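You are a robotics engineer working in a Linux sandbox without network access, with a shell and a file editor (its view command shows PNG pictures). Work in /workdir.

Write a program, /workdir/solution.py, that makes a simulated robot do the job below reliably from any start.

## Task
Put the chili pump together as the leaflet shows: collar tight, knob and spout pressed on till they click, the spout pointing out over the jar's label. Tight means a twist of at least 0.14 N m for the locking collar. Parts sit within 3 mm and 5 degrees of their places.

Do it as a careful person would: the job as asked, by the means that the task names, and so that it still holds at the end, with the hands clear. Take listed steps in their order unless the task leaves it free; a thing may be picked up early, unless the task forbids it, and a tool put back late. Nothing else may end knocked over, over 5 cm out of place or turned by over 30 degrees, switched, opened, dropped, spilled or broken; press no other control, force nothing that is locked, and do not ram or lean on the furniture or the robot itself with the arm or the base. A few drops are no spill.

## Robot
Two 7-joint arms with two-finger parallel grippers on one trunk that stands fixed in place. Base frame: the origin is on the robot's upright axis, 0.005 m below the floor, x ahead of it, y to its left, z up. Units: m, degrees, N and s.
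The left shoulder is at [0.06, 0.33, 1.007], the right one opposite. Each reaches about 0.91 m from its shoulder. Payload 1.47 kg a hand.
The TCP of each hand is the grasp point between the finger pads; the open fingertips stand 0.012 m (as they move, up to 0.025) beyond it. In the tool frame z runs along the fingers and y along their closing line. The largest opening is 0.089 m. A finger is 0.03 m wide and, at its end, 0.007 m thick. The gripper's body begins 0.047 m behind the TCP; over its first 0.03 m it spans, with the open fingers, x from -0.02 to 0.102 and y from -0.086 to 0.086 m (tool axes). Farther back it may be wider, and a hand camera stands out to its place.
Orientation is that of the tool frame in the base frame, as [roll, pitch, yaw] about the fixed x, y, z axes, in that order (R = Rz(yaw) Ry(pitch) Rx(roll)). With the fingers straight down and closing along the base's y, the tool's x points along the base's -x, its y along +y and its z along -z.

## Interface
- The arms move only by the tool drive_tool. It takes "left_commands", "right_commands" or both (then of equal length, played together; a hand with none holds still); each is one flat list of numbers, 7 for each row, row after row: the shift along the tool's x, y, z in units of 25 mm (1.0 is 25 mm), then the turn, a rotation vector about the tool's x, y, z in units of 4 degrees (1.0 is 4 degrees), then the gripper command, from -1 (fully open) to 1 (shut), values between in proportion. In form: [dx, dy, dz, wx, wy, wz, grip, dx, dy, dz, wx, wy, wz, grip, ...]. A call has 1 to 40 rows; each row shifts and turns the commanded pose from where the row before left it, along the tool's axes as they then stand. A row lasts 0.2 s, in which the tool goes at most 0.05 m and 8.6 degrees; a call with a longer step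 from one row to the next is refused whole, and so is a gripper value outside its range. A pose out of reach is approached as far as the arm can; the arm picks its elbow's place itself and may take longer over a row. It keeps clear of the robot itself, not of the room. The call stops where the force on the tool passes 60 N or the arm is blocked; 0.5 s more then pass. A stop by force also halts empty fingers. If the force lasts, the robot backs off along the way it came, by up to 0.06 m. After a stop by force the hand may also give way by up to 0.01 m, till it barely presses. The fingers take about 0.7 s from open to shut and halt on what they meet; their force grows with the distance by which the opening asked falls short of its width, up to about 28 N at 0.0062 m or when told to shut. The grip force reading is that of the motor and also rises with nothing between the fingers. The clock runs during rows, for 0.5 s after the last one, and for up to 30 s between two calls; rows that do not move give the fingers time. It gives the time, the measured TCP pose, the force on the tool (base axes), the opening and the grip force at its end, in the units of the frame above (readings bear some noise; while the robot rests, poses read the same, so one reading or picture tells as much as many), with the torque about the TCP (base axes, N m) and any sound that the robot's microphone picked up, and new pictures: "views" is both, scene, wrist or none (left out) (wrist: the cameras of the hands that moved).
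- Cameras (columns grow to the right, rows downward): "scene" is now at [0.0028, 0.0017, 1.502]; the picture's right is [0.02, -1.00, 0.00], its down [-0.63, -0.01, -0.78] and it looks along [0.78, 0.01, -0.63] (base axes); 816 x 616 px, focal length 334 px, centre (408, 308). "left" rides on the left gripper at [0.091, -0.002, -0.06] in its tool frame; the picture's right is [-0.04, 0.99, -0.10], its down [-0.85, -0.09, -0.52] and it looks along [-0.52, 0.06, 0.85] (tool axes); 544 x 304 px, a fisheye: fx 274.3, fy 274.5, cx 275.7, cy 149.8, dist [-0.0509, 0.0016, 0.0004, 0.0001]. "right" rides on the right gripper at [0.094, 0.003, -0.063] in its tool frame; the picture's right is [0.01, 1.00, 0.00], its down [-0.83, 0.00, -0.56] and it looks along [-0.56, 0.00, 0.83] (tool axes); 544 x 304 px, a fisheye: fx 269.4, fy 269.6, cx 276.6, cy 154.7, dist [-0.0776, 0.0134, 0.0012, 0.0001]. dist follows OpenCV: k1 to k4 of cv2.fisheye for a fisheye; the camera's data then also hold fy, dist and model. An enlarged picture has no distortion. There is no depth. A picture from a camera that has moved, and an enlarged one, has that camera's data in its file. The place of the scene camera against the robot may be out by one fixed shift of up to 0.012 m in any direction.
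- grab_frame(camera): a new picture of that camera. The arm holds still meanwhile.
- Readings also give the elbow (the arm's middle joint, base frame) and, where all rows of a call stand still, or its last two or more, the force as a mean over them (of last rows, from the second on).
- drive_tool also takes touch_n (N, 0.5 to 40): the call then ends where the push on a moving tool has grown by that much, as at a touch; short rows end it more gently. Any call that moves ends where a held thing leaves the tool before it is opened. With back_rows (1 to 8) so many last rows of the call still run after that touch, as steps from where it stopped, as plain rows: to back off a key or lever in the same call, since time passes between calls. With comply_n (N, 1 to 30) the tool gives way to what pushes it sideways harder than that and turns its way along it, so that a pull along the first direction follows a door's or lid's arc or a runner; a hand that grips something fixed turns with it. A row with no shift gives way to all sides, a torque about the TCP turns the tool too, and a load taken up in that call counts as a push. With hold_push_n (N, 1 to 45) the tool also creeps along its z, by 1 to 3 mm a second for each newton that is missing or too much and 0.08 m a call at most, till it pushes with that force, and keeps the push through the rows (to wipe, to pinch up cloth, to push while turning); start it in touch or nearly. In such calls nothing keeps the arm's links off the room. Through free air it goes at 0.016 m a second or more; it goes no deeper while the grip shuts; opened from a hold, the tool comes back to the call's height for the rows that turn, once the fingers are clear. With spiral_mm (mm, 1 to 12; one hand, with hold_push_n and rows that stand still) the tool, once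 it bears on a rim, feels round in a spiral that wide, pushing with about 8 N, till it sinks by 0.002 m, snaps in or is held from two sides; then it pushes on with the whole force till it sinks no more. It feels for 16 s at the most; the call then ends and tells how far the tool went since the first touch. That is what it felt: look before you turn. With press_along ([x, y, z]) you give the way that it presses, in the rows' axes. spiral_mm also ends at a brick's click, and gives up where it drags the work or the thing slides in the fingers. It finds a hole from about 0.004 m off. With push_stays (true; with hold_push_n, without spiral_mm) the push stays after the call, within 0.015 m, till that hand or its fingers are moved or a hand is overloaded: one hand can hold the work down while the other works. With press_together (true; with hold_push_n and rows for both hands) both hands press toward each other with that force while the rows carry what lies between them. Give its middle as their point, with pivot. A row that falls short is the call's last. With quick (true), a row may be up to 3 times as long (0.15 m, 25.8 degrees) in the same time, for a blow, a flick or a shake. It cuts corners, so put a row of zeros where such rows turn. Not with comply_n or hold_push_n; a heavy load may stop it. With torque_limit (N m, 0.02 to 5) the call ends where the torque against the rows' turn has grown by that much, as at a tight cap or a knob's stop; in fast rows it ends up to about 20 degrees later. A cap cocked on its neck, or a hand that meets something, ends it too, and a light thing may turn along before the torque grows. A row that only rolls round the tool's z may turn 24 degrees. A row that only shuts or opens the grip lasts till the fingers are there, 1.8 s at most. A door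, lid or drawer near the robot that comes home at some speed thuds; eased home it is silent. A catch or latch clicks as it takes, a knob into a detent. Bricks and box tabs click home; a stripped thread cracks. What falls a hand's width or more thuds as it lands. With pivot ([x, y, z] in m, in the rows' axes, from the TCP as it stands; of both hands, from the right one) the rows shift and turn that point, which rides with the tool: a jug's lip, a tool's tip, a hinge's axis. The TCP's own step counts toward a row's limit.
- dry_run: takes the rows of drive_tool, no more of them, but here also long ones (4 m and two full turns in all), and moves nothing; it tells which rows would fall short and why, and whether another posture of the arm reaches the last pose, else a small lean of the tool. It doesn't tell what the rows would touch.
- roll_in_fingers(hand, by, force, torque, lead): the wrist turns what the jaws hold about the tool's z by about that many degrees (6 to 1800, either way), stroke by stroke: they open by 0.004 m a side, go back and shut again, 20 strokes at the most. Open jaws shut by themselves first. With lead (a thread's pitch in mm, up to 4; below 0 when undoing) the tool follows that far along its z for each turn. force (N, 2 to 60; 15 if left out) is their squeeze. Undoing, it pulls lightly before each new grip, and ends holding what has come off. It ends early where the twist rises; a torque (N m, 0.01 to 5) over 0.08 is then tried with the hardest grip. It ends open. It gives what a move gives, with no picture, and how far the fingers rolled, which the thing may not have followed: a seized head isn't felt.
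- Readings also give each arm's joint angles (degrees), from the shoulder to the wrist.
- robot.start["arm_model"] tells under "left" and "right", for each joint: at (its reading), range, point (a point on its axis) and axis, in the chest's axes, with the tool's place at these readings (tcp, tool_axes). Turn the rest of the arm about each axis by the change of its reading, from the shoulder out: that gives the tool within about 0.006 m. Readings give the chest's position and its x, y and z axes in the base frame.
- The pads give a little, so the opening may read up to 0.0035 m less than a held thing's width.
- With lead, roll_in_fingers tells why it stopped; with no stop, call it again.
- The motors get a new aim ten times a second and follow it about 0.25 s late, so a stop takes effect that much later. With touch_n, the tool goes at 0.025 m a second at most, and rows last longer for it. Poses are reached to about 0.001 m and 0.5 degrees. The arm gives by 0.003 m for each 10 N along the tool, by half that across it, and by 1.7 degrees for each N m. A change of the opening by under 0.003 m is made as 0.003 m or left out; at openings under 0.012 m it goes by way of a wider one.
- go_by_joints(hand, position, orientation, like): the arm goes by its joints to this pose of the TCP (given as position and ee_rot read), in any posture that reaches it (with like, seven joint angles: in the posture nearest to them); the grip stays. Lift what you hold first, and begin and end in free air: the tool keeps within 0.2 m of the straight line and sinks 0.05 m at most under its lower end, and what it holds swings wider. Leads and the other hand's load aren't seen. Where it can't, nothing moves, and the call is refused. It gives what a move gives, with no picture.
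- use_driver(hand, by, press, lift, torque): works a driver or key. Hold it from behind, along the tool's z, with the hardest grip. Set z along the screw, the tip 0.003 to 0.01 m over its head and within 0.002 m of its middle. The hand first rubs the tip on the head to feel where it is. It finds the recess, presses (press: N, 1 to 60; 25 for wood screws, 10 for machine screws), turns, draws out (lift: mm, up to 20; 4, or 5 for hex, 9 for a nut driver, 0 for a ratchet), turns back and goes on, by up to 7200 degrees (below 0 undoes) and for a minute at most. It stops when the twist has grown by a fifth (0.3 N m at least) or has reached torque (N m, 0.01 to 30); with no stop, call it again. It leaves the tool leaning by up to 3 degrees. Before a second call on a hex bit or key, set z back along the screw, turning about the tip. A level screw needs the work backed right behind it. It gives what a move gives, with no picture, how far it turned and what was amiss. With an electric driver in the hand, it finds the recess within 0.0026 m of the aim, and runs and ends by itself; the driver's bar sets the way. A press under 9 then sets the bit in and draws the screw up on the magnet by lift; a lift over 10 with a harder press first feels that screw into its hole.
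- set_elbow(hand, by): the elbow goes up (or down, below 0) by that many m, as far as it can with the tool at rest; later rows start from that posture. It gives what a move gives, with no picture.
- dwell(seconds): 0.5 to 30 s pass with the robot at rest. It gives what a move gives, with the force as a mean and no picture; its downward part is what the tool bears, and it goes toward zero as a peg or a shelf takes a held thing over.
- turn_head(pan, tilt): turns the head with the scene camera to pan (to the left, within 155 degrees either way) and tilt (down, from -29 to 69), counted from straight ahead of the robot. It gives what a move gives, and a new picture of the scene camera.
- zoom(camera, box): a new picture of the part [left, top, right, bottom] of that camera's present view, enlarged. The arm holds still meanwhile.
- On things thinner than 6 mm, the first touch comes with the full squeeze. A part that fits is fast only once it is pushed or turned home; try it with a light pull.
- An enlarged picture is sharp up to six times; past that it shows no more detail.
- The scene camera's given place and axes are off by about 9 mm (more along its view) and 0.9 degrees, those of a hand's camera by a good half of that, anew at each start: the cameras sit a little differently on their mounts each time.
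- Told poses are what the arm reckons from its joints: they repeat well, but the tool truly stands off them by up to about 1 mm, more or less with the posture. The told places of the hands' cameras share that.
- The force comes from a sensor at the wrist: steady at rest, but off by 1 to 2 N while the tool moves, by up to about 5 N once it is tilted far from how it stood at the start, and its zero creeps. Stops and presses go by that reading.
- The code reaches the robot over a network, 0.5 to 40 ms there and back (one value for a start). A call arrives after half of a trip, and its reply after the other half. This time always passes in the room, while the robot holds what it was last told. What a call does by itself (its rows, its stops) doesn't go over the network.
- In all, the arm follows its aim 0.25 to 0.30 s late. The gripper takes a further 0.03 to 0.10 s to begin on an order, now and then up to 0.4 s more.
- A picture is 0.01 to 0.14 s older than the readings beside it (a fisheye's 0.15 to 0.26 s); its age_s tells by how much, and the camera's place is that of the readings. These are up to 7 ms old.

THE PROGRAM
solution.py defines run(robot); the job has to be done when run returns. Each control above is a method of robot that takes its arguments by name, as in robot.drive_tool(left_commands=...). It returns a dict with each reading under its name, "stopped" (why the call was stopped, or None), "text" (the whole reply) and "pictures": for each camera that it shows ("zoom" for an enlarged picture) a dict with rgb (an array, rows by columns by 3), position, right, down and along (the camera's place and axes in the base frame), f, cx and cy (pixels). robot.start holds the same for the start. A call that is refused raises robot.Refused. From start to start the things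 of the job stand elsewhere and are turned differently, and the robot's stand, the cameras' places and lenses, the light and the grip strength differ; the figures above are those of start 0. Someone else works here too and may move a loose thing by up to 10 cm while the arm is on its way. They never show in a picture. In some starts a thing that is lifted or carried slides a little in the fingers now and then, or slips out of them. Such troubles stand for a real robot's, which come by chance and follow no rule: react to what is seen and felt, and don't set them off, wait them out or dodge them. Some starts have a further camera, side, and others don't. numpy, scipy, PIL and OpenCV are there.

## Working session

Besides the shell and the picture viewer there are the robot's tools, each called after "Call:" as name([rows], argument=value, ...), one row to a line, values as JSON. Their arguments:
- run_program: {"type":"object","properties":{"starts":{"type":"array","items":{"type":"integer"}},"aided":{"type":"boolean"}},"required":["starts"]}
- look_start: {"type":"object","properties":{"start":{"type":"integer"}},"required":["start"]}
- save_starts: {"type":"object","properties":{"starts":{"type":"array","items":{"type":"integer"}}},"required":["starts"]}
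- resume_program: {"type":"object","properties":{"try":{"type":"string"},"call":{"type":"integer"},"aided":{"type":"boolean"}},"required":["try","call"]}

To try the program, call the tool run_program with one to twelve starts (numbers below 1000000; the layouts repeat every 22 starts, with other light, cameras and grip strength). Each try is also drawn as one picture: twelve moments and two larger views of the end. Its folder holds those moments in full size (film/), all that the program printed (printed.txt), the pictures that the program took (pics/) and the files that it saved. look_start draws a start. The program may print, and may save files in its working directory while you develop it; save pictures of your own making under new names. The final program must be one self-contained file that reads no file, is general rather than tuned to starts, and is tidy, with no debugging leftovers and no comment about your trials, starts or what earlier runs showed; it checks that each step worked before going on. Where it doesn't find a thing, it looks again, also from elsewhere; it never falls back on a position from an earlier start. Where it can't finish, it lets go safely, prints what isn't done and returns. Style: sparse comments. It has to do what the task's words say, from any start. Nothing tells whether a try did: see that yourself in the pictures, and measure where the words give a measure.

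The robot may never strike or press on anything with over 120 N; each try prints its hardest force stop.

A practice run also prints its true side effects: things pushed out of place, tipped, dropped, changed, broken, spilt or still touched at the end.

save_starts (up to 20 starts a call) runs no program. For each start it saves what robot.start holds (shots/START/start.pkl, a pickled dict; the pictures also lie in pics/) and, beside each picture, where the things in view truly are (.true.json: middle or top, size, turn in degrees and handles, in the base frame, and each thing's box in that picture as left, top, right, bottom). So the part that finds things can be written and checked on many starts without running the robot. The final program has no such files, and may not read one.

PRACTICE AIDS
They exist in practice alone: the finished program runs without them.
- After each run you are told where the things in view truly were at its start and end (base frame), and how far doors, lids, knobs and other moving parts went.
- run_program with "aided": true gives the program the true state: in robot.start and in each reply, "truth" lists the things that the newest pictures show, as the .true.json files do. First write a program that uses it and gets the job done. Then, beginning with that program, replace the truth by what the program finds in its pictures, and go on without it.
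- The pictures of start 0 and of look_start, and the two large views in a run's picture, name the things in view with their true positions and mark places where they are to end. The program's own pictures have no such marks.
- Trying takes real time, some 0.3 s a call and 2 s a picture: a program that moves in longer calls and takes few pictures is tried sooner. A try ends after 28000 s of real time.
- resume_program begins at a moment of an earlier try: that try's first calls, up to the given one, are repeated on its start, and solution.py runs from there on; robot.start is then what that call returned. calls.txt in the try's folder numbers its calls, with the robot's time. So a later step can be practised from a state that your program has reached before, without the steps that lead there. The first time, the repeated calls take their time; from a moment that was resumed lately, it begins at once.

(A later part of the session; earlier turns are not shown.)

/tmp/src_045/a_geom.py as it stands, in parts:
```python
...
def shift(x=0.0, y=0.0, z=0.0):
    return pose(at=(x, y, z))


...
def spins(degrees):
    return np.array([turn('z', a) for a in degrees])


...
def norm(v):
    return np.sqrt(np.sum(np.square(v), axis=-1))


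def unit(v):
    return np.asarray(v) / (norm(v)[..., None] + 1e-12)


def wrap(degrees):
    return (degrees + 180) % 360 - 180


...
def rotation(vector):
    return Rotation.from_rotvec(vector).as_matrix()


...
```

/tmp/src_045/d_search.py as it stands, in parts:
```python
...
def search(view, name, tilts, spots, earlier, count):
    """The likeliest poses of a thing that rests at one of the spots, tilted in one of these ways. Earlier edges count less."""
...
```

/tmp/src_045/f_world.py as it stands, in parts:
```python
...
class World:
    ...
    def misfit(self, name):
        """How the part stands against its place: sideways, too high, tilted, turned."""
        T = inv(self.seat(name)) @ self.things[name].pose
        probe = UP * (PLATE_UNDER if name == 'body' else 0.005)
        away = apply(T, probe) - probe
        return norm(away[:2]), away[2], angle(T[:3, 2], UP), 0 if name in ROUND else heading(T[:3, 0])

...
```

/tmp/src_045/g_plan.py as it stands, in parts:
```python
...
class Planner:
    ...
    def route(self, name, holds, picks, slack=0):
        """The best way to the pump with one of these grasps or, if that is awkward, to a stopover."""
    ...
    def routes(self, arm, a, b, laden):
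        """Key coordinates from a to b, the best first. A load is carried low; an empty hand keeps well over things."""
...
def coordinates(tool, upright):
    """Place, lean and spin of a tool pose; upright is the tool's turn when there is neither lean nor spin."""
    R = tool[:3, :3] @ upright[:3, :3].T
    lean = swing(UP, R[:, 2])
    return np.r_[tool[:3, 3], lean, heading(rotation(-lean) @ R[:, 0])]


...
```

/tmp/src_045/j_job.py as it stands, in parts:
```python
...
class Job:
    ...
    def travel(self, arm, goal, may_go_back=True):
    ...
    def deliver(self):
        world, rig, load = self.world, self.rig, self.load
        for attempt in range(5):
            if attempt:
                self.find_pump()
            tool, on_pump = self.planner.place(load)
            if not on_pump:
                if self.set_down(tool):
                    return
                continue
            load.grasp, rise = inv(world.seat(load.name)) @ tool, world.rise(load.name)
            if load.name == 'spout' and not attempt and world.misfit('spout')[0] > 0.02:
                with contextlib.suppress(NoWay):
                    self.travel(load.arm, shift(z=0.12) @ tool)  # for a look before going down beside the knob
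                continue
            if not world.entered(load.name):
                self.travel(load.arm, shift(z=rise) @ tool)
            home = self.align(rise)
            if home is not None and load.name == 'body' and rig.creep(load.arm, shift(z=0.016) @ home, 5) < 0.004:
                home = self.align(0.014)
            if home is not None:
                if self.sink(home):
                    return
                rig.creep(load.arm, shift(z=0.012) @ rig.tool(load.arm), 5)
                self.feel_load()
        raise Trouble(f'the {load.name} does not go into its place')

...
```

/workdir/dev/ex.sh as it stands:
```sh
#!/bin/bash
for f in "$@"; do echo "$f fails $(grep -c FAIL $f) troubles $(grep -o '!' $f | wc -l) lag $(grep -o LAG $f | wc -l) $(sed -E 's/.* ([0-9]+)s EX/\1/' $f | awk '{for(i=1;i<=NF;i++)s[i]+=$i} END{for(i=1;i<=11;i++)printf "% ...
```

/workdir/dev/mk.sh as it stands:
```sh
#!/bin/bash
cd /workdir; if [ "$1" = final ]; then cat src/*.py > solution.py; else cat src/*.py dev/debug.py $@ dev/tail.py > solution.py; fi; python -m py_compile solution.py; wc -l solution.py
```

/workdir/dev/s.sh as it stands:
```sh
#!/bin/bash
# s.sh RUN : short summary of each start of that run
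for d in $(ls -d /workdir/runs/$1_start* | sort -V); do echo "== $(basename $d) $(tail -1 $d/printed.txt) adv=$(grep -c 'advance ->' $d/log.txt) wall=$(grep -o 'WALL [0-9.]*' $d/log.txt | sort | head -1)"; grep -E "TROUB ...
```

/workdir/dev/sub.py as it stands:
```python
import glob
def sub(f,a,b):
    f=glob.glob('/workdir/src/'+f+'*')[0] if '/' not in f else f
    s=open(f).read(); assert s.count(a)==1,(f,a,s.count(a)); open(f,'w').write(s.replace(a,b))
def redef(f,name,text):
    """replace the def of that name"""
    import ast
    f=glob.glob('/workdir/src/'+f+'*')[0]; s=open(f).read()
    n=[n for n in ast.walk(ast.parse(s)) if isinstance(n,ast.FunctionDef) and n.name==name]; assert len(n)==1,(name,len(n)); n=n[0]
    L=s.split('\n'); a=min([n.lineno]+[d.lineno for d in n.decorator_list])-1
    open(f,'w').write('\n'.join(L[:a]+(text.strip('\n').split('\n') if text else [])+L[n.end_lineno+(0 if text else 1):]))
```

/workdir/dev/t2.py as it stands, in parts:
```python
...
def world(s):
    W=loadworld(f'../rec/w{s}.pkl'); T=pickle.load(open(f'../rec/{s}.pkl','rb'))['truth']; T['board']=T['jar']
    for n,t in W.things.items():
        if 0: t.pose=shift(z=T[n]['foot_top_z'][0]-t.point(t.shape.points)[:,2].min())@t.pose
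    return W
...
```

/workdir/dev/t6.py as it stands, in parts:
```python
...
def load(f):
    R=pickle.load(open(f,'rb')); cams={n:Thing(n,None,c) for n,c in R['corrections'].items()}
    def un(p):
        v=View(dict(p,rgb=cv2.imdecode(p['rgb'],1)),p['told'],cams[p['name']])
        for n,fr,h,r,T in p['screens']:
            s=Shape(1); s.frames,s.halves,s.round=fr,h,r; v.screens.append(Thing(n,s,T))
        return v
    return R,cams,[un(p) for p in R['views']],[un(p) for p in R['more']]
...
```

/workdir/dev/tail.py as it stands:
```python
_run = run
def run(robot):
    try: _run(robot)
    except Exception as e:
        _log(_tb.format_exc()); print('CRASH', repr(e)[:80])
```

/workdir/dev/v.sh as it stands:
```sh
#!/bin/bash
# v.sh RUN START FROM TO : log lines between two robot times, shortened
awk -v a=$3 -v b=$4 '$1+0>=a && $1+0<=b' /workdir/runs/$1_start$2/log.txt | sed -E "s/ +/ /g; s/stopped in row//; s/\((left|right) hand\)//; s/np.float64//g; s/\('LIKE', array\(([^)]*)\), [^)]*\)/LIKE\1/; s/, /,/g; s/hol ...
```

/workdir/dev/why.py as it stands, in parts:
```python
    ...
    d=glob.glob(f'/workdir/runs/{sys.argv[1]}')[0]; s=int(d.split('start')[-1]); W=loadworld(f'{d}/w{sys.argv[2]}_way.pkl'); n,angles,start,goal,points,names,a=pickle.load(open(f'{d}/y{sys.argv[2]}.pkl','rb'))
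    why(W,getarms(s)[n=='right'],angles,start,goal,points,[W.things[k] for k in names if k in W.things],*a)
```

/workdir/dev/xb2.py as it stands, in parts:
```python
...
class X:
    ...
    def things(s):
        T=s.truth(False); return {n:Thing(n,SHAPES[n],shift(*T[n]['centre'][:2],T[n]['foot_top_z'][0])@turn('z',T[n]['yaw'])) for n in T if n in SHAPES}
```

```bash
cd /workdir/dev; sed -n 1,40p t2.py; ls ../runs/045_start128/*.pkl | head; sed -i 's/getarms(s)\[/getarms(s%22)[/' why.py; python why.py 045_start128 016
```

```text
from lib import *
import time
def loadworld(f):
    w=pickle.load(open(f,'rb')); W=World(); W.things={n:make(n,T) for n,T in w['things'].items()}; W.table,W.fitted=w['table'],list(w['fitted']); W.walls=W.table[W.table[:,2]<0]; W.w=w; return W
def world(s):
    W=loadworld(f'../rec/w{s}.pkl'); T=pickle.load(open(f'../rec/{s}.pkl','rb'))['truth']; T['board']=T['jar']
    for n,t in W.things.items():
        if 0: t.pose=shift(z=T[n]['foot_top_z'][0]-t.point(t.shape.points)[:,2].min())@t.pose
    return W
def getarms(s): d=pickle.load(open(f'/workdir/shots/{s%22}/start.pkl','rb')); return [Arm(h,d) for h in ('left','right')]
def pz(T): return f"{angle(T[:3,2],-UP):.0f}@{heading(T[:3,2]):.0f}"
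def one(a):
    s,flip=a
    arms=getarms(s); W=world(s); P=Planner(W,arms); out=f'{s:2}'
    for n in ORDER:
        t0=time.time()
        if n in PARTS:
         out+=f' |{n[:2]}'
         if flip: t=W.things[n]; t.pose=shift(*t.middle[:2],W.level+BOARD_TOP*(W.past_board(t.middle[None])[0]<.01))@resting(t.shape,pose(t.pose[:3,:3])@turn('y',flip if n!='spout' else 162*np.sign(-t.pose[2,0])))
         try:
          for k in range(6):
            c=P.pick(n); arm,tool,w=c.arm,c.tools[0],c.width; L=Load(arm,n,inv(W.things[n].pose)@tool,w); t2,on=P.place(L); T=t2@inv(L.grasp)
            out+=f" {arm.name[0]}{'T' if w==.01 else ''} {pz(tool)}>{pz(t2)} ({c.cost:.1f})"
            if n=='spout' and T[2,2]<-.8:
                out+='TOP'; a=angle(T[:3,2],UP); T=shift(*apply(T,SHAPES[n].middle)[:2],apply(T,SHAPES[n].points)[:,2].min())@resting(SHAPES[n],pose(T[:3,:3])@turn('y',(99-a)*np.sign(-T[2,0])))
            elif n in ROUND and not on:
                a=np.degrees(np.arctan2(-T[2,0],T[2,2])); T=shift(*apply(T,SHAPES[n].middle)[:2],apply(T,SHAPES[n].points)[:,2].min())@resting(SHAPES[n],pose(T[:3,:3])@turn('y',round(a/90)*90-a))
            W.things[n].pose=T
            if on: break
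            out+=str(T[:2,3].round(2))
          out+=f' {time.time()-t0:.0f}s'
         except Trouble as e: out+=' FAIL '+str(e)[:12]
        W.things[n].pose=W.seat(n); W.fitted.append(n)
    return out
if __name__=='__main__':
  PARTS=os.environ.get('P',' '.join(ORDER)).split()
  for n in PARTS: grasps_of(n)
  import multiprocessing as mp
  with mp.Pool(2) as P:
    for o in P.imap(one,[(k,int(os.environ.get('F',0))) for k in [int(a) for a in sys.argv[1:]] or [k for k in range(22) if os.path.exists(f'../rec/w{k}.pkl')]]): print(o,flush=True)
../runs/045_start128/w013_pick.pkl
../runs/045_start128/w016_place.pkl
../runs/045_start128/w016_way.pkl
../runs/045_start128/w018_pick.pkl
../runs/045_start128/w020_place.pkl
../runs/045_start128/w038_pick.pkl
../runs/045_start128/w040_place.pkl
../runs/045_start128/w046_pick.pkl
../runs/045_start128/w049_place.pkl
../runs/045_start128/w064_pick.pkl
none
angles [-36.5  73.7  68.5 105.3 -36.1  -5.5 -41.3] start [   0.788  109.599   41.499 -133.877] goal [  0.954  91.523  42.489 111.583] ends [0.0217 0.035 ]
up0.00 pull0.00 spin -77 n53 ........xxxx............ ........................ xxxxxxxxxxx............. st 0.79-0.954 tw 177 be 14-42 ro 179 c 0.021
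up0.00 pull0.00 spin -77 n53 ........xxxx............ ........................ xxxxxxxxxxxxxxx......... st 0.79-0.954 tw 177 be 14-42 ro 179 c 0.021
up0.04 pull0.00 spin -77 n69 .........xxxx........... ........................ x....................... st 0.79-0.954 tw 172 be 10-42 ro 179 c 0.022
up0.04 pull0.00 spin -77 n69 .........xxxx........... ........................ x....................... st 0.79-0.954 tw 172 be 10-42 ro 179 c 0.022
up0.04 pull0.06 spin -77 n83 .........xx............. ........................ x....................... st 0.70-0.954 tw 177 be 17-44 ro 179 c 0.022
up0.04 pull0.13 spin -77 n109 .........xxx............ ........................ x....................... st 0.61-0.954 tw 178 be 23-46 ro 180 c 0.022
up0.08 pull0.13 spin -77 n115 ..........xx............ ........................ x....................... st 0.61-0.954 tw 178 be 17-45 ro 180 c 0.022
up0.09 pull0.13 spin 283 n255 .......xxxxxxxxxxx...... ........................ x..........xxxx..xxx.... st 0.61-1.334 tw 110 be 41-158 ro 179 c 0.015
up0.13 pull0.22 spin -77 n156 ..........xx............ ........................ x....................... st 0.50-0.954 tw 177 be 12-47 ro 180 c 0.022
up0.04 pull0.00 spin -77 n69 .........xxxx........... ........................ x....................... st 0.79-0.954 tw 172 be 10-42 ro 179 c 0.022
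up0.04 pull0.06 spin -77 n83 .........xx............. ........................ x....................... st 0.70-0.954 tw 177 be 17-44 ro 179 c 0.022
up0.04 pull0.13 spin -77 n109 .........xxx............ ........................ x....................... st 0.61-0.954 tw 178 be 23-46 ro 180 c 0.022
up0.08 pull0.13 spin -77 n115 ..........xx............ ........................ x....................... st 0.61-0.954 tw 178 be 17-45 ro 180 c 0.022
up0.09 pull0.13 spin 283 n255 .......xxxxxxxxxxx...... ........................ x..........xxxx..xxx.... st 0.61-1.334 tw 110 be 41-158 ro 179 c 0.015
up0.13 pull0.22 spin -77 n156 ..........xx............ ........................ x....................... st 0.50-0.954 tw 177 be 12-47 ro 180 c 0.022
```

```bash
cd /workdir; cat > /tmp/e.py <<'EOF'
import sys; sys.path.insert(0,'/workdir/dev')
from sub import *
redef('g','routes','''    def routes(self, arm, a, b, laden):
        """Key coordinates from a to b, the best first. A load is carried and turned low; an empty hand keeps well over things."""
        low, span, rising = min(a[2], b[2]), norm((b - a)[:2]), b[2] > a[2]
        wanted = 0.04 if laden else max(min(max(a[2], b[2]), self.world.level + 0.3) - low, 0)
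        share, spin, found = abs(rising - min(0.15 / (span + 1e-6), 0.5)), wrap(b[6] - a[6]), []
        for lap, lift, hop, pull, lean, sag in itertools.product((0, 1), (wanted, 0, 0.08, 0.13, 0.2, 0.28), (0, 0.035, 0.09),
                                                                 (0, 0.06, 0.13, 0.22), (1, 0), range(1 + 2 * laden)):
            keys = np.array([a, a, b, b])
            keys[2:, 6] = a[6] + spin - 360 * lap * np.sign(spin)
            outward = keys[1:3, :2] - arm.shoulder[:2]
            keys[1:3, :2] -= pull * unit(outward) * (norm(outward)[:, None] > 0.4)
            keys[1:3, 2] = np.maximum(keys[1:3, 2] + hop, low + lift)
            keys[1:3, 3:6] *= lean
            shares = np.r_[share, share, (not rising) if sag else share, [rising if sag > 1 else share] * 4]
            keys = np.insert(keys, 2, keys[1] + shares * (keys[2] - keys[1]), 0)
            height = (keys[2, 2] if laden else keys[1:4, 2].min()) - low
            aloft = laden * paces(keys) @ np.maximum((keys[1:, 2] + keys[:-1, 2]) / 2 - low - wanted, 0)
            detour = (2 + 4 * laden) * pull + 0.36 * lap + 0.2 * (1 - lean) + 1.2 * abs(height - wanted) + 0.03 * aloft
            found.append((norm(np.diff(keys[:, :3], axis=0)).sum() + detour, keys))
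        return [keys for _, keys in sorted(found, key=lambda route: route[0])]
''')
redef('g','traced','''def paces(keys):
    """How many steps of about 5 mm or 1.5 degrees lie between one key and the next."""
    changes = np.diff(keys, axis=0)
    return np.ceil(np.maximum(norm(changes[:, :3]) / 0.005, (np.degrees(norm(changes[:, 3:6])) + np.abs(changes[:, 6])) / 1.5))


def traced(keys, upright):
    """Tool poses along the key coordinates."""
    rows = np.vstack([keys[0], *(np.linspace(a, b, int(steps) + 1)[1:] for a, b, steps in zip(keys, keys[1:], paces(keys)))])
    tools = spins(rows[:, 6]) @ upright
    tools[:, :3, :3], tools[:, :3, 3] = rotation(rows[:, 3:6]) @ tools[:, :3, :3], rows[:, :3]
    return tools
''')
EOF
python /tmp/e.py; cd dev; time python t5.py > /tmp/a1.txt 2>&1;  ./ex.sh /tmp/a0.txt /tmp/a1.txt; paste <(sed -E 's/.*EX//' /tmp/a0.txt | awk '{print $9,$10}') <(sed -E 's/.*EX//' /tmp/a1.txt | awk '{print $9,$10}') <(sed -E 's/^(..).*\|sp/\1/; s/EX.*//' /tmp/a1.txt)
```

```text
/tmp/a0.txt fails 1 troubles 4 lag 0 39.1 18.8 9.6 8.4 6.4 9.2 9.3 8.9 8.9 24.7 18.1 
/tmp/a1.txt fails 1 troubles 4 lag 3 44.4 18.8 9.1 8.6 6.5 9.2 9.3 8.9 8.9 25.2 16.6 
22.4 20.2	21.8 19.3	 0 r6@72 [0.64 0.01] l29@30 >70@-64 Bl5@-153 28s 
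24.4 27.7	22.8 22.6	 1 r9@-22 [0.63 0.01] l29@30 >70@-26 Bl20@-116 26s 
41.4 18.2	41.4 18.2	 2 r7@94 [ 0.63 -0.32] r31@-75 [ 0.69 -0.41] TOP r1@-90 [ 0.69 -0.04] l29@15 >70@-40 Bl20@50 59s 
21.6 21.1	21.6 21.1	 3 r8@55 [ 0.61 -0.16] l29@0 >70@-80 Bl0@-4 39s 
21.4 21.1	21.4 21.1	 4 r22@81 [ 0.71 -0.06] l29@0 >70@-43 Bl10@47 27s 
22.8 8.8	22.8 8.8	 5 r30@81 [ 0.63 -0.33] TOP r29@135 >70@-8 Bl20@80 40s 
24.4 28.1	29.2 18.3	 6 r3@-125 [ 0.7  -0.21] r29@75 >70@27 Bl20@-63 33s 
24.8 20.4	28.2 14.2	 7 r10@126 [ 0.72 -0.27] r49@75 >50@45 Bl20@-45 35s 
13.0 7.5	14.8 7.9	 8 l56@-90 LAG9 >40@16 LAG10 LAG12 Bl20@-74 21s 
47.6 26.3	47.6 26.3	 9 r3@59 [ 0.66 -0.43] r31@-105 [ 0.72 -0.46] TOP r1@-90 [ 0.68 -0.1 ] l29@-75 >70@-60 Bl20@29 63s 
29.4 8.3	29.4 8.3	10 r4@55 [ 0.72 -0.36] r31@75 [ 0.66 -0.31] TOP r29@-120 >70@66 Bl5@-24 45s 
20.0 11.8	24.4 13.4	11 r2@-146 [ 0.69 -0.22] r49@90 >50@126 Br20@35 39s 
23.0 15.0	23.0 15.0	12 r4@-90 [ 0.7  -0.41] r29@-90 >70@63 Bl20@-27 32s 
21.8 21.3	21.8 21.3	13 r14@62 [ 0.61 -0.08] l29@30 >70@-53 Bl10@-143 46s 
24.6 22.4	24.6 22.4	14 r4@49 [0.62 0.04] l29@60 >70@-29 POKEl14@0 28s 
21.8 17.9	21.8 17.9	15 r10@-41 [ 0.73 -0.17] l39@-15 >60@-98 Bl10@-7 32s 
38.8 10.0	38.8 10.0	16 r44@-37 [ 0.63 -0.09] r21@-75 [ 0.73 -0.36] TOP r1@75 [ 0.74 -0.4 ] r29@-75 >70@70 Bl0@125 75s 
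29.2 29.0	26.4 18.2	17 l16@63 [0.62 0.48] l29@-45 >70@-89 Bl5@-179 42s 
20.6 16.4	20.6 16.4	18 r20@18 [ 0.67 -0.01] l29@30 >70@-93 Bl5@-1 49s 
6.2 0.0	6.2 0.0	19 r29@4 !THERE IS NO CLEAR WAY !NO HAND CAN TAKE THE S !NO HAND CAN TAKE THE S !NO HAND CAN TAKE THE S FAIL 157s 
20.2 28.9	20.2 28.9	21 l43@-73 >60@-22 Bl20@-112 16s 
real	8m45.899s
user	14m26.473s
sys	0m48.445s
```

```bash
cd /workdir; cp /tmp/src_045/g_plan.py src/g_plan.py; ls runs/045_start129 | grep -v -E "^[dwyk][0-9]"; cat > /tmp/j.py <<'EOF'
import glob, re, numpy as np
num=lambda s: np.array([float(x) for x in re.findall(r'-?\d+\.?\d*', s)])
n=0
for d in sorted(glob.glob('/workdir/runs/0[0-9][0-9]_start*')):
    try: L=open(d+'/log.txt').read().split('\n')
    except FileNotFoundError: continue
    if int(d.split('/')[-1][:3])<30 or any('DROPPED' in l for l in L): continue
    n+=1; last={}; stage=''; held=False
    for l in L:
        m=re.search(r' advance (\w+)$',l)
        if m: stage=m[1]
        if 'look_at_load' in l or 'not in the fingers' in l: last.pop(stage,None)
        m=re.search(r'check -> (\w+) (0\.\d+) \[([^\]]*)\]',l)
        if m and float(m[2])>.6:
            p=num(m[3])
            if m[1] in last and np.linalg.norm((p-last[m[1]])[:2])>.03: print(d.split('/')[-1], l.split()[0], 'stage',stage, m[1], np.linalg.norm((p-last[m[1]])[:2]).round(3))
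            last[m[1]]=p
print(n)
EOF
python /tmp/j.py
```

```text
calls.txt
film
film.png
log.txt
pics
printed.txt
solution.py
033_start5 212.2 stage collar collar 0.061
034_start0 473.0 stage spout spout 0.519
034_start7 242.3 stage collar collar 0.105
036_start10 390.6 stage knob knob 0.054
036_start7 246.5 stage collar collar 0.099
036_start7 470.8 stage collar collar 0.031
036_start9 159.7 stage body body 0.087
037_start20 235.6 stage collar collar 0.063
037_start24 857.8 stage spout spout 0.277
037_start30 377.1 stage knob knob 0.054
037_start31 271.9 stage collar collar 0.065
037_start6 470.6 stage knob knob 0.084
037_start7 230.3 stage collar collar 0.092
038_start103 219.6 stage collar collar 0.078
038_start106 237.4 stage body body 0.054
038_start107 498.7 stage knob knob 0.084
045_start129 372.1 stage collar collar 0.073
045_start130 313.4 stage collar collar 0.082
045_start131 323.0 stage collar collar 0.061
045_start139 540.4 stage knob knob 0.052
64
```

```bash
cd /workdir; for r in $(ls runs | cut -c1-3 | sort -u | tail -22); do f=$(ls runs/${r}_*/solution.py | head -1); echo "$r $(grep -c 'shift(z=0.12) @ tool' $f)"; done | tr '\n' ';'; f=$(grep -l 'shift(z=0.12) @ tool' runs/*/solution.py | head -1); echo $f; grep -n -B12 -A14 'shift(z=0.12) @ tool' $f; grep -n "ENTRY =\|SEATS =" -A2 src/b_shapes.py; dev/v.sh 045 135 640 700 200
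```

```text
024 0;025 0;026 0;027 1;028 1;029 1;030 0;031 1;032 1;033 1;034 1;035 1;036 1;037 1;038 1;039 1;040 1;041 1;042 1;043 1;044 1;045 1;runs/027_start21/solution.py
1724-
1725-    def deliver(self):
1726-        world, rig, load = self.world, self.rig, self.load
1727-        for attempt in range(5):
1728-            if attempt:
1729-                self.find_pump()
1730-            tool, on_pump = self.planner.place(load)
1731-            if not on_pump:
1732-                return self.set_down(tool)
1733-            yaw, rise = heading((inv(world.seat(load.name)) @ tool @ inv(load.grasp))[:3, 0]), world.rise(load.name)
1734-            if load.name == 'spout' and not attempt:
1735-                with contextlib.suppress(Trouble):
1736:                    self.travel(load.arm, shift(z=0.12) @ tool)  # for a look before going down beside the knob
1737-                continue
1738-            if not world.entered(load.name):
1739-                self.travel(load.arm, shift(z=rise) @ tool)
1740-            home = self.align(yaw, rise)
1741-            if home is not None and load.name == 'body' and rig.creep(load.arm, shift(z=0.016) @ home, 5) < 0.004:
1742-                home = self.align(yaw, 0.014)
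1743-            if home is not None:
1744-                if self.sink(home):
1745-                    return
1746-                rig.move(load.arm, shift(z=0.012) @ rig.tool(load.arm))
1747-                self.feel_load()
1748-        raise Trouble(f'the {load.name} does not go into its place')
1749-
1750-    # ------------------------------------------------------------ making fast
15:SEATS = {'body': shift(z=JAR_HEIGHT - PLATE_UNDER), 'plunger': shift(0, BARREL_Y, 0.113),
16-         'collar': shift(0, BARREL_Y, 0.149), 'knob': shift(0, BARREL_Y, 0.200), 'spout': shift(0, NIPPLE_Y, NIPPLE_FOOT)}
17-# How far above its place a part begins to enter.
18:ENTRY = {'body': PLATE_UNDER, 'plunger': 0.050, 'collar': 0.063, 'knob': 0.012, 'spout': 0.013}
19-SPOUT_PATH = np.array([(0, y, z) for y, z in [
20-    (0, 24), (0, 44.3), (-1.1, 49.3), (-4.1, 53.3), (-8.5, 55.8), (-13.5, 56.2),
 640.3 . l 13 [0.5552,-0.1603,0.8336] [-178.6,-28.6,0.3] F [0.1,0.5,0.7] M [-0.05,0.05,0.01] w 0.0335
 640.3 check -> board 0.81 [ 0.5818 -0.2439 0.7404] lean 0.0@30 x@-108.1 d063 0.1s
 640.3 check -> spout 0.92 [ 0.6061 -0.1584 0.7642] lean 98.7@-179 x@-171.1 d064 0.1s
 641.9 . l 4 [0.5667,-0.1601,0.8126] [-178.5,-29.0,-0.2] F [0.0,0.4,0.5] M [-0.04,0.03,0.01] w 0.0335
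 645.0 . l 13 {touch_n: 5} [0.5836,-0.1595,0.7817] [-178.5,-28.5,0.3] F [0.0,0.3,0.4] M [-0.03,0.02,0.01] w 0.0335
 646.5 . l 2 [0.583,-0.1596,0.7816] [-178.5,-28.5,0.3] F [-0.1,0.5,0.6] M [-0.04,-0.01,0.0] w 0.0218
 648.3 . l 6 [0.5831,-0.1595,0.8164] [-178.5,-28.5,0.3] F [-0.3,0.2,0.1] M [0.0,-0.03,0.03] w 0.0218
 648.3 look_at_load -> 0.94 [ 0.6057 -0.1586 0.799 ] lean 98.8@-180 x@-172.3 d065 0.1s
 648.3 place w065
 648.3 place -> ([0.6494 0.044 0.8934] lean 109.7@-80 x@101.2,np.True_) 0.0s
 648.3 travel left [0.6494 0.044 1.0134] lean 109.7@-80 x@101.2
 649.8 . l 0 LIKE[ 47.,47.,2.,79.,-37.,41.,74.] [0.5835,-0.1591,0.8167] [-178.5,-28.5,0.3] F [-0.2,0.1,0.4] M [0.0,-0.01,0.04] w 0.0218
 658.3 . l 40 [0.6364,0.0034,1.0364] [146.5,49.5,64.5] F [-0.4,-0.8,-2.2] M [-0.24,-0.14,0.05] w 0.0218
 662.0 . l 16 [0.6499,0.0438,1.0139] [-179.1,70.3,101.0] F [-0.3,-1.3,-2.4] M [-0.31,-0.12,0.06] w 0.0218
 662.0 check -> body 0.79 [0.6178 0.0177 0.758 ] lean 0.0@-156 x@100.2 d066 0.1s
 662.0 place w066
 662.0 place -> ([0.6489 0.0443 0.8946] lean 109.7@-80 x@101.0,np.True_) 0.0s
 662.0 travel left [0.6489 0.0443 0.9236] lean 109.7@-80 x@101.0
 667.2 . l 9 [0.6478,0.0435,0.9237] [-179.1,70.4,100.6] F [-0.6,-1.4,-2.5] M [-0.34,-0.13,0.08] w 0.0218
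 667.2 align 
 668.3 . l 2 [0.6497,0.0442,0.923] [-179.1,70.4,100.5] F [-0.3,-1.0,-2.5] M [-0.34,-0.12,0.03] w 0.0218
 668.3 align -> [0.6485 0.0435 0.8941] lean 109.5@-81 x@100.4 d067 0.2s
 668.3 sink 
 672.1 . l 20 {touch_n: 3.5} [0.6483,0.0438,0.8952] [-179.1,70.4,100.5] F [0.0,-0.9,-1.3] M [-0.28,-0.15,0.11] w 0.0218  16 : TOUCH
 673.2 . l 7 {touch_n: 3.5} [0.6485,0.043,0.895] [-179.1,70.4,100.5] F [-0.3,-0.6,-1.3] M [-0.29,-0.13,0.06] w 0.0218  3 : TOUCH
 673.2 bear 
 675.7 . l 10 {hp: 13} [0.6487,0.043,0.8928] [-179.8,71.6,99.4] F [-3.8,2.4,13.2] M [-0.57,-0.09,0.01] w 0.0218
 678.2 . l 10 {hp: 21} [0.6488,0.0428,0.8914] [179.8,71.6,99.1] F [-3.3,1.8,20.7] M [-0.75,-0.05,-0.08] w 0.0218
 680.8 . l 10 {hp: 29} [0.6488,0.0427,0.8914] [179.6,71.6,98.9] F [-1.6,0.1,29.1] M [-0.86,-0.05,-0.03] w 0.0218
 683.3 . l 10 {hp: 29} [0.6488,0.0426,0.8917] [179.4,70.8,98.8] F [-0.9,-2.1,29.9] M [-0.95,-0.02,0.08] w 0.0218
 685.8 . l 10 {hp: 29} [0.6488,0.0427,0.8917] [179.9,70.5,99.4] F [-2.2,-1.6,31.1] M [-0.92,-0.17,0.05] w 0.0218
 687.5 . l 6 {hp: 1} [0.6489,0.0429,0.8918] [-179.0,70.8,100.2] F [-0.6,-1.0,1.4] M [-0.34,-0.23,0.1] w 0.0218
 687.5 sink -> (True,(-0.0023)) 0.0s
 688.7 . l 2 [0.648,0.0425,0.8916] [-179.4,71.0,100.1] F [-1.7,-1.2,1.6] M [-0.35,-0.17,0.04] w 0.0339
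 690.4 . l 6 [0.639,0.1003,0.9099] [-178.9,70.8,100.8] F [-0.2,-1.1,-2.1] M [-0.29,-0.11,0.04] w 0.0343
 690.4 advance -> (spout,False,array([ 0.0008,-0.0022,0.2952,-0.2651])) 4.5s
 690.4 advance spout
 690.4 check -> body 0.82 [0.6175 0.0176 0.7572] lean 0.0@-146 x@100.1 d068 0.1s
 690.4 gauge -> True 0.77 [0.0004 0.0018 4.6344 1.199 ] d069 1.0s
 690.4 straddle 
 692.9 . l 2 [0.6391,0.1001,0.9099] [-179.0,70.8,100.7] F [-0.4,-1.2,-2.0] M [-0.27,-0.12,0.07] w 0.0222
 692.9 travel left [0.6531 0.0244 0.9859] lean 179.5@-153 x@10.2
```

```bash
cd /workdir; cp src/j_job.py /tmp/j_keep.py; cat > /tmp/e.py <<'EOF'
import sys; sys.path.insert(0,'/workdir/dev')
from sub import *
sub('j','''            if load.name == 'spout' and not attempt and world.misfit('spout')[0] > 0.02:
                with contextlib.suppress(NoWay):
                    self.travel(load.arm, shift(z=0.12) @ tool)  # for a look before going down beside the knob
                continue
''','')
EOF
python /tmp/e.py; cd dev; P=spout python t5.py > /tmp/a2.txt 2>&1; cp /tmp/j_keep.py ../src/j_job.py; sed -i 's/self.travel(load.arm, shift(z=0.12) @ tool)/self.travel(load.arm, shift(z=rise) @ backed(tool, 0.07))/' ../src/j_job.py;  P=spout timeout 280 python t5.py > /tmp/a3.txt 2>&1; ./ex.sh /tmp/a0.txt /tmp/a2.txt /tmp/a3.txt
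```

```text
Still running in the background as job /tmp/bash_jobs.1000/88ff9a7db533 (pid 26607).
```

```bash
cat /tmp/bash_jobs.1000/88ff9a7db533/stdout; for f in a0 a2 a3; do sed -E 's/.*EX//' /tmp/$f.txt | awk '{print $9,$10}' > /tmp/$f.c; done; paste /tmp/a0.c /tmp/a2.c /tmp/a3.c <(sed -E 's/^(..).*\|sp/\1/; s/EX.*//' /tmp/a2.txt | cut -c1-110)
```

```text
/tmp/a0.txt fails 1 troubles 4 lag 0 39.1 18.8 9.6 8.4 6.4 9.2 9.3 8.9 8.9 24.7 18.1 
/tmp/a2.txt fails 1 troubles 7 lag 11 30.5 0.0 0.0 0.0 0.0 0.0 0.0 0.0 0.0 23.6 12.1 
/tmp/a3.txt fails 0 troubles 0 lag 1 25.1 0.0 0.0 0.0 0.0 0.0 0.0 0.0 0.0 25.5 15.9 
22.4 20.2	21.6 17.1	24.8 27.3	 0 r6@72 [0.64 0.01] l29@30 >70@-64 Bl5@-153 21s 
24.4 27.7	27.0 25.5	22.2 18.2	 1 r9@-22 [0.63 0.01] l29@30 >70@-26 Bl20@-116 34s 
41.4 18.2	43.0 14.6	40.6 15.5	 2 r7@94 [ 0.63 -0.32] r31@-75 [ 0.69 -0.41] TOP r1@-90 [ 0.69 -0.04] l29@15 >70@-40 LAG66 LAG65 LAG125 !THE H
21.6 21.1	20.6 17.5	24.0 28.4	 3 r8@55 [ 0.61 -0.16] l29@0 >70@-80 Bl0@-4 29s 
21.4 21.1	21.2 19.0	24.4 30.0	 4 r22@81 [ 0.71 -0.06] l29@0 >70@-43 Bl10@47 19s 
22.8 8.8	20.6 6.6	21.2 6.5	 5 r30@81 [ 0.63 -0.33] TOP r29@135 >70@-8 Bl20@80 17s 
24.4 28.1	23.4 7.7	23.0 8.3	 6 r3@-125 [ 0.7  -0.21] r29@75 >70@27 LAG6 Bl20@-63 24s 
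24.8 20.4	22.2 6.9	21.8 9.0	 7 r10@126 [ 0.72 -0.27] r49@75 >50@45 Bl20@-45 23s 
13.0 7.5	13.0 7.5	12.4 9.4	 8 l56@-90 >40@16 Bl20@-74 2s 
47.6 26.3	45.4 17.7	47.0 23.3	 9 r3@59 [ 0.66 -0.43] r31@-105 [ 0.72 -0.46] TOP r1@-90 [ 0.68 -0.1 ] l29@-75 >70@-60 Bl20@29 37s 
29.4 8.3	27.2 5.5	27.6 5.2	10 r4@55 [ 0.72 -0.36] r31@75 [ 0.66 -0.31] TOP r29@-120 >70@66 Bl5@-24 30s 
20.0 11.8	18.2 6.2	19.0 6.5	11 r2@-146 [ 0.69 -0.22] r49@90 >50@126 Br20@35 23s 
23.0 15.0	19.0 4.3	19.2 5.6	12 r4@-90 [ 0.7  -0.41] r29@-90 >70@63 Bl20@-27 18s 
21.8 21.3	20.8 17.4	24.0 27.7	13 r14@62 [ 0.61 -0.08] l29@30 >70@-53 Bl10@-143 27s 
24.6 22.4	23.4 18.1	23.4 17.3	14 r4@49 [0.62 0.04] l29@60 >70@-29 POKEl14@-0 19s 
21.8 17.9	20.6 13.7	22.2 17.4	15 r10@-41 [ 0.73 -0.17] l39@-15 >60@-98 Bl10@-7 17s 
38.8 10.0	36.6 7.3	37.2 6.8	16 r44@-37 [ 0.63 -0.09] r21@-75 [ 0.73 -0.36] TOP r1@75 [ 0.74 -0.4 ] r29@-75 >70@70 Bl0@125 58s 
29.2 29.0	27.0 20.2	28.0 21.1	17 l16@63 [0.62 0.48] l29@-45 >70@-89 Bl5@-179 27s 
20.6 16.4	19.4 12.4	21.8 17.9	18 r20@18 [ 0.67 -0.01] l29@30 >70@-93 Bl5@-1 18s 
6.2 0.0	6.2 0.0		19 r29@4 !THERE IS NO CLEAR WAY !NO HAND CAN TAKE THE S !NO HAND CAN TAKE THE S !NO HAND CAN TAKE THE S FAIL 1
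20.2 28.9	18.4 9.9		21 l43@-73 >60@-22 Bl20@-112 3s 
```

```bash
cd /workdir; cp /tmp/j_keep.py src/j_job.py; diff -rq src /tmp/src_045; dev/mk.sh
```

```text
2336 solution.py
```

Call:
run_program(starts=[140,141,142,143,144,145,146,147,148,149,150,151], aided=false)

```text
start 140: the program ran to its end; ended at 657 s after 517 calls; force stops 0; side effects: none; picture: runs/046_start140/film.png
truly, at the start (base frame, m): pump jar middle [0.527, 0.41, 0.807], turned -163.0 degrees; pump body middle [0.571, 0.249, 0.836], turned -74.0 degrees; pump plunger middle [0.645, 0.158, 0.805], turned -151.0 degrees; locking collar middle [0.722, 0.125, 0.759], turned 45.0 degrees; plunger knob middle [0.626, 0.104, 0.766], turned -1.0 degrees; pump spout middle [0.696, 0.027, 0.753], turned 100.0 degrees; pump parts board middle [0.597, 0.166, 0.762], turned -76.0 degrees
truly, at the end (base frame, m): pump jar middle [0.527, 0.41, 0.807], turned -163.0 degrees; pump body middle [0.526, 0.41, 0.843], turned -163.0 degrees; pump plunger middle [0.533, 0.386, 0.924], turned -140.0 degrees; locking collar middle [0.533, 0.386, 0.919], turned 56.0 degrees; plunger knob middle [0.533, 0.386, 0.973], turned 15.0 degrees; pump spout middle [0.506, 0.472, 0.91], turned -162.0 degrees
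The pump is put together.

start 141: the program ran to its end; ended at 1178 s after 808 calls; force stops 0; side effects: none; picture: runs/046_start141/film.png
truly, at the start (base frame, m): pump jar middle [0.727, 0.158, 0.797], turned -60.0 degrees; pump body middle [0.702, -0.05, 0.826], turned 84.0 degrees; pump plunger middle [0.746, -0.142, 0.795], turned 91.0 degrees; locking collar middle [0.657, -0.154, 0.754], turned -63.0 degrees; plunger knob middle [0.58, -0.232, 0.746], turned -54.0 degrees; pump spout middle [0.694, -0.304, 0.743], turned -149.0 degrees; pump parts board middle [0.704, -0.116, 0.752], turned -98.0 degrees
truly, at the end (base frame, m): pump jar middle [0.739, 0.149, 0.797], turned -64.0 degrees; pump body middle [0.739, 0.149, 0.833], turned -64.0 degrees; pump plunger middle [0.762, 0.16, 0.914], turned 87.0 degrees; locking collar middle [0.762, 0.16, 0.909], turned -34.0 degrees; plunger knob middle [0.762, 0.16, 0.963], turned -13.0 degrees; pump spout middle [0.68, 0.121, 0.9], turned -65.0 degrees
The pump is put together.

start 142: the program ran to its end; ended at 954 s after 468 calls; force stops 0; side effects: none; picture: runs/046_start142/film.png
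truly, at the start (base frame, m): pump jar middle [0.692, 0.164, 0.807], turned 66.0 degrees; pump body middle [0.714, -0.018, 0.835], turned -27.0 degrees; pump plunger middle [0.717, -0.138, 0.804], turned -107.0 degrees; locking collar middle [0.58, -0.029, 0.764], turned -4.0 degrees; plunger knob middle [0.616, -0.165, 0.766], turned -54.0 degrees; pump spout middle [0.708, -0.255, 0.758], turned -71.0 degrees; pump parts board middle [0.671, -0.12, 0.761], turned -87.0 degrees
truly, at the end (base frame, m): pump jar middle [0.692, 0.163, 0.807], turned 66.0 degrees; pump body middle [0.691, 0.163, 0.842], turned 66.0 degrees; pump plunger middle [0.669, 0.173, 0.923], turned -117.0 degrees; locking collar middle [0.58, -0.029, 0.764], turned -4.0 degrees; plunger knob middle [0.616, -0.165, 0.766], turned -54.0 degrees; pump spout middle [0.708, -0.255, 0.758], turned -71.0 degrees
Stopped: no hand can take the collar.
Not done: collar, knob, spout.

start 143: the program ran to its end; ended at 933 s after 657 calls; force stops 0; side effects: none; picture: runs/046_start143/film.png
truly, at the start (base frame, m): pump jar middle [0.625, 0.007, 0.797], turned -54.0 degrees; pump body middle [0.573, -0.175, 0.825], turned 75.0 degrees; pump plunger middle [0.602, -0.278, 0.794], turned 100.0 degrees; locking collar middle [0.476, -0.275, 0.754], turned -22.0 degrees; plunger knob middle [0.473, -0.342, 0.756], turned 34.0 degrees; pump spout middle [0.664, -0.389, 0.743], turned 12.0 degrees; pump parts board middle [0.561, -0.249, 0.752], turned -101.0 degrees
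truly, at the end (base frame, m): pump jar middle [0.626, 0.007, 0.797], turned -54.0 degrees; pump body middle [0.626, 0.007, 0.832], turned -55.0 degrees; pump plunger middle [0.647, 0.022, 0.913], turned 151.0 degrees; locking collar middle [0.646, 0.022, 0.909], turned -31.0 degrees; plunger knob middle [0.647, 0.022, 0.963], turned -3.0 degrees; pump spout middle [0.573, -0.03, 0.9], turned -55.0 degrees
The pump is put together.

start 144: the program ran to its end; ended at 721 s after 527 calls; force stops 0; side effects: none; picture: runs/046_start144/film.png
truly, at the start (base frame, m): pump jar middle [0.653, 0.182, 0.808], turned -117.0 degrees; pump body middle [0.616, -0.024, 0.837], turned 81.0 degrees; pump plunger middle [0.671, -0.123, 0.806], turned 18.0 degrees; locking collar middle [0.59, -0.161, 0.765], turned -81.0 degrees; plunger knob middle [0.74, -0.09, 0.757], turned -1.0 degrees; pump spout middle [0.744, -0.233, 0.754], turned -3.0 degrees
truly, at the end (base frame, m): pump jar middle [0.654, 0.182, 0.808], turned -117.0 degrees; pump body middle [0.654, 0.182, 0.844], turned -117.0 degrees; pump plunger middle [0.676, 0.171, 0.925], turned 35.0 degrees; locking collar middle [0.676, 0.171, 0.92], turned -48.0 degrees; plunger knob middle [0.676, 0.171, 0.974], turned 77.0 degrees; pump spout middle [0.596, 0.212, 0.911], turned -117.0 degrees
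The pump is put together.

start 145: the program ran to its end; ended at 717 s after 510 calls; force stops 0; side effects: none; picture: runs/046_start145/film.png
truly, at the start (base frame, m): pump jar middle [0.614, 0.053, 0.797], turned 127.0 degrees; pump body middle [0.605, -0.096, 0.825], turned -87.0 degrees; pump plunger middle [0.659, -0.197, 0.794], turned 169.0 degrees; locking collar middle [0.705, -0.225, 0.754], turned -155.0 degrees; plunger knob middle [0.602, -0.188, 0.756], turned -48.0 degrees; pump spout middle [0.581, -0.355, 0.743], turned 170.0 degrees; pump parts board middle [0.613, -0.18, 0.752], turned -86.0 degrees
truly, at the end (base frame, m): pump jar middle [0.614, 0.053, 0.797], turned 127.0 degrees; pump body middle [0.614, 0.053, 0.832], turned 127.0 degrees; pump plunger middle [0.594, 0.038, 0.913], turned -170.0 degrees; locking collar middle [0.594, 0.038, 0.909], turned -133.0 degrees; plunger knob middle [0.594, 0.038, 0.963], turned -30.0 degrees; pump spout middle [0.667, 0.091, 0.9], turned 126.0 degrees
The pump is put together.

start 146: the program ran to its end; ended at 909 s after 676 calls; force stops 0; side effects: none; picture: runs/046_start146/film.png
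truly, at the start (base frame, m): pump jar middle [0.753, 0.192, 0.807], turned 151.0 degrees; pump body middle [0.66, 0.024, 0.836], turned 83.0 degrees; pump plunger middle [0.678, -0.087, 0.805], turned 138.0 degrees; locking collar middle [0.602, -0.075, 0.764], turned -16.0 degrees; plunger knob middle [0.582, -0.13, 0.766], turned 107.0 degrees; pump spout middle [0.658, -0.165, 0.763], turned 124.0 degrees; pump parts board middle [0.636, -0.061, 0.762], turned -98.0 degrees
truly, at the end (base frame, m): pump jar middle [0.762, 0.187, 0.807], turned 152.0 degrees; pump body middle [0.762, 0.187, 0.843], turned 152.0 degrees; pump plunger middle [0.751, 0.165, 0.924], turned 156.0 degrees; locking collar middle [0.75, 0.165, 0.919], turned 66.0 degrees; plunger knob middle [0.751, 0.165, 0.973], turned 112.0 degrees; pump spout middle [0.793, 0.244, 0.91], turned 152.0 degrees
The pump is put together.

start 147: the program ran to its end; ended at 1075 s after 742 calls; force stops 0; side effects: none; picture: runs/046_start147/film.png
truly, at the start (base frame, m): pump jar middle [0.665, 0.035, 0.806], turned 82.0 degrees; pump body middle [0.707, -0.176, 0.835], turned 10.0 degrees; pump plunger middle [0.738, -0.28, 0.804], turned 124.0 degrees; locking collar middle [0.629, -0.287, 0.763], turned -87.0 degrees; plunger knob middle [0.628, -0.355, 0.765], turned 173.0 degrees; pump spout middle [0.773, -0.383, 0.757], turned -64.0 degrees; pump parts board middle [0.701, -0.249, 0.761], turned -106.0 degrees
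truly, at the end (base frame, m): pump jar middle [0.667, 0.038, 0.806], turned 80.0 degrees; pump body middle [0.667, 0.038, 0.842], turned 79.0 degrees; pump plunger middle [0.643, 0.042, 0.923], turned 14.0 degrees; locking collar middle [0.642, 0.042, 0.918], turned -6.0 degrees; plunger knob middle [0.643, 0.042, 0.972], turned -112.0 degrees; pump spout middle [0.733, 0.025, 0.909], turned 79.0 degrees
The pump is put together.

start 148: the program ran to its end; ended at 1142 s after 740 calls; force stops 0; side effects: none; picture: runs/046_start148/film.png
truly, at the start (base frame, m): pump jar middle [0.658, 0.128, 0.804], turned 70.0 degrees; pump body middle [0.664, -0.09, 0.832], turned 108.0 degrees; pump plunger middle [0.755, -0.165, 0.801], turned 8.0 degrees; locking collar middle [0.64, -0.242, 0.761], turned -79.0 degrees; plunger knob middle [0.729, -0.212, 0.763], turned 64.0 degrees; pump spout middle [0.834, -0.253, 0.755], turned -29.0 degrees; pump parts board middle [0.706, -0.161, 0.759], turned -71.0 degrees
truly, at the end (base frame, m): pump jar middle [0.658, 0.124, 0.804], turned 69.0 degrees; pump body middle [0.657, 0.124, 0.839], turned 69.0 degrees; pump plunger middle [0.634, 0.133, 0.92], turned 30.0 degrees; locking collar middle [0.634, 0.133, 0.916], turned 9.0 degrees; plunger knob middle [0.634, 0.133, 0.97], turned 58.0 degrees; pump spout middle [0.718, 0.101, 0.907], turned 69.0 degrees
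The pump is put together.

start 149: the program ran to its end; ended at 654 s after 513 calls; force stops 0; side effects: none; picture: runs/046_start149/film.png
truly, at the start (base frame, m): pump jar middle [0.659, 0.332, 0.799], turned 90.0 degrees; pump body middle [0.614, 0.148, 0.827], turned 148.0 degrees; pump plunger middle [0.664, 0.082, 0.796], turned -83.0 degrees; locking collar middle [0.529, 0.085, 0.756], turned 118.0 degrees; plunger knob middle [0.731, 0.161, 0.748], turned 10.0 degrees; pump spout middle [0.635, 0.003, 0.754], turned 17.0 degrees; pump parts board middle [0.617, 0.094, 0.753], turned -81.0 degrees
truly, at the end (base frame, m): pump jar middle [0.661, 0.332, 0.799], turned 90.0 degrees; pump body middle [0.66, 0.332, 0.834], turned 90.0 degrees; pump plunger middle [0.635, 0.331, 0.915], turned -71.0 degrees; locking collar middle [0.635, 0.331, 0.911], turned 124.0 degrees; plunger knob middle [0.635, 0.331, 0.965], turned 13.0 degrees; pump spout middle [0.725, 0.332, 0.902], turned 90.0 degrees
The pump is put together.

start 150: the program ran to its end; ended at 49 s after 31 calls; force stops 0; side effects: none; picture: runs/046_start150/film.png
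truly, at the start (base frame, m): pump jar middle [0.683, 0.198, 0.799], turned 87.0 degrees; pump body middle [0.693, 0.085, 0.815], turned -92.0 degrees; pump plunger middle [0.723, -0.132, 0.796], turned -21.0 degrees; locking collar middle [0.684, -0.205, 0.756], turned 107.0 degrees; plunger knob middle [0.594, -0.154, 0.758], turned 114.0 degrees; pump spout middle [0.802, -0.195, 0.745], turned 151.0 degrees; pump parts board middle [0.68, -0.108, 0.754], turned -95.0 degrees
truly, at the end (base frame, m): pump jar middle [0.683, 0.198, 0.799], turned 87.0 degrees; pump body middle [0.693, 0.085, 0.815], turned -92.0 degrees; pump plunger middle [0.723, -0.132, 0.796], turned -21.0 degrees; locking collar middle [0.684, -0.205, 0.756], turned 107.0 degrees; plunger knob middle [0.594, -0.154, 0.758], turned 114.0 degrees; pump spout middle [0.802, -0.195, 0.745], turned 151.0 degrees
Stopped: the parts board was not found.
Not done: body, plunger, collar, knob, spout.

start 151: the program ran to its end; ended at 1637 s after 405 calls; force stops 0; side effects: chili body on the floor; picture: runs/046_start151/film.png
truly, at the start (base frame, m): pump jar middle [0.718, 0.147, 0.808], turned 26.0 degrees; pump body middle [0.625, -0.068, 0.836], turned 177.0 degrees; pump plunger middle [0.639, -0.166, 0.805], turned 109.0 degrees; locking collar middle [0.528, -0.148, 0.765], turned 165.0 degrees; plunger knob middle [0.571, -0.19, 0.767], turned -74.0 degrees; pump spout middle [0.701, -0.206, 0.754], turned 20.0 degrees
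truly, at the end (base frame, m): pump jar middle [0.718, 0.147, 0.808], turned 26.0 degrees; pump body middle [-0.246, 0.811, 0.05], turned -134.0 degrees; pump plunger middle [0.639, -0.166, 0.805], turned 109.0 degrees; locking collar middle [0.528, -0.148, 0.765], turned 165.0 degrees; plunger knob middle [0.571, -0.19, 0.767], turned -74.0 degrees; pump spout middle [0.701, -0.206, 0.754], turned 20.0 degrees
Stopped: the body was not found.
Not done: body, plunger, collar, knob, spout.
```

```bash
cd /workdir; dev/s.sh 046 6; echo; dev/v.sh 046 150 0 60 200 | grep -v " \. "; ls runs/046_start150/pics
```

```text
== 046_start140 The pump is put together. adv=13 wall=WALL 0.023
== 046_start141 The pump is put together. adv=16 wall=WALL 0.003
 919.8 TROUBLE in travel the spout is not in the fingers
 969.8 TROUBLE in look_at_load the spout is not in the fingers
1081.6 TROUBLE in look_at_load the spout is not in the fingers
== 046_start142 Not done: collar, knob, spout. adv=4 wall=
 435.6 TROUBLE in pick no hand can take the collar
 435.6 TROUBLE in pick no hand can take the collar
== 046_start143 The pump is put together. adv=16 wall=
== 046_start144 The pump is put together. adv=13 wall=
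== 046_start145 The pump is put together. adv=13 wall=WALL 0.060
== 046_start146 The pump is put together. adv=13 wall=WALL 0.013
 808.7 TROUBLE in look_at_load the spout is not in the fingers
== 046_start147 The pump is put together. adv=14 wall=WALL 0.095
 192.3 TROUBLE in travel the body is not in the fingers
 279.6 r heard: thud stopped in row 20 (right hand): the held thing left the tool
 279.6 TROUBLE in travel the plunger is not in the fingers
 819.6 r heard: thud stopped in row 17 (right hand): the held thing left the tool
 819.6 TROUBLE in travel the knob is not in the fingers
== 046_start148 The pump is put together. adv=18 wall=WALL 0.058
 989.0 NOWAY w087
 989.0 TROUBLE in travel there is no clear way
 989.0 NOWAY w088
 989.0 TROUBLE in travel there is no clear way
== 046_start149 The pump is put together. adv=13 wall=WALL 0.059
== 046_start150 Not done: body, plunger, collar, knob, spout. adv=0 wall=
 48.9 TROUBLE in prepare the parts board was not found
== 046_start151 Not done: body, plunger, collar, knob, spout. adv=1 wall=WALL 
 186.3 TROUBLE in look_at_load the body is not in the fingers
 187.9 TROUBLE in travel stopped in row 1 (left hand): the held thing left the tool; the commanded pose is now the measured one
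 304.4 l heard: thud stopped in row 14 (left hand): the held thing left the tool
 304.4 TROUBLE in travel the body is not in the fingers
 306.1 l heard: thud
 981.8 TROUBLE in advance the body was not found

 0.0 prepare 
 0.0 travel left [0.3399 0.33 1.147 ] lean 180.0@50 x@140.0
 21.2 calibrate_hand -> (True,array([ 4.08,4.57,7.64,-0.03,0.04,0.05])) 0.6s
 21.2 travel right [ 0.3399 -0.33 1.147 ] lean 180.0@130 x@-140.0
 44.0 calibrate_hand -> (True,array([ 3.24,0.97,-9.08,-0.04,-0.01,-0.27])) 0.6s
 48.9 TROUBLE in prepare the parts board was not found
000_left.json
000_left.png
000_right.json
000_right.png
000_scene.json
000_scene.png
007_zoom.json
007_zoom.png
009_zoom.json
009_zoom.png
010_zoom.json
010_zoom.png
013_zoom.json
013_zoom.png
014_zoom.json
014_zoom.png
022_zoom.json
022_zoom.png
024_zoom.json
024_zoom.png
025_zoom.json
025_zoom.png
028_zoom.json
028_zoom.png
029_zoom.json
029_zoom.png
030_scene.json
030_scene.png
031_scene.json
031_scene.png
032_scene.json
032_scene.png
033_scene.json
033_scene.png
034_scene.json
034_scene.png
035_scene.json
035_scene.png
036_zoom.json
036_zoom.png
037_zoom.json
037_zoom.png
```

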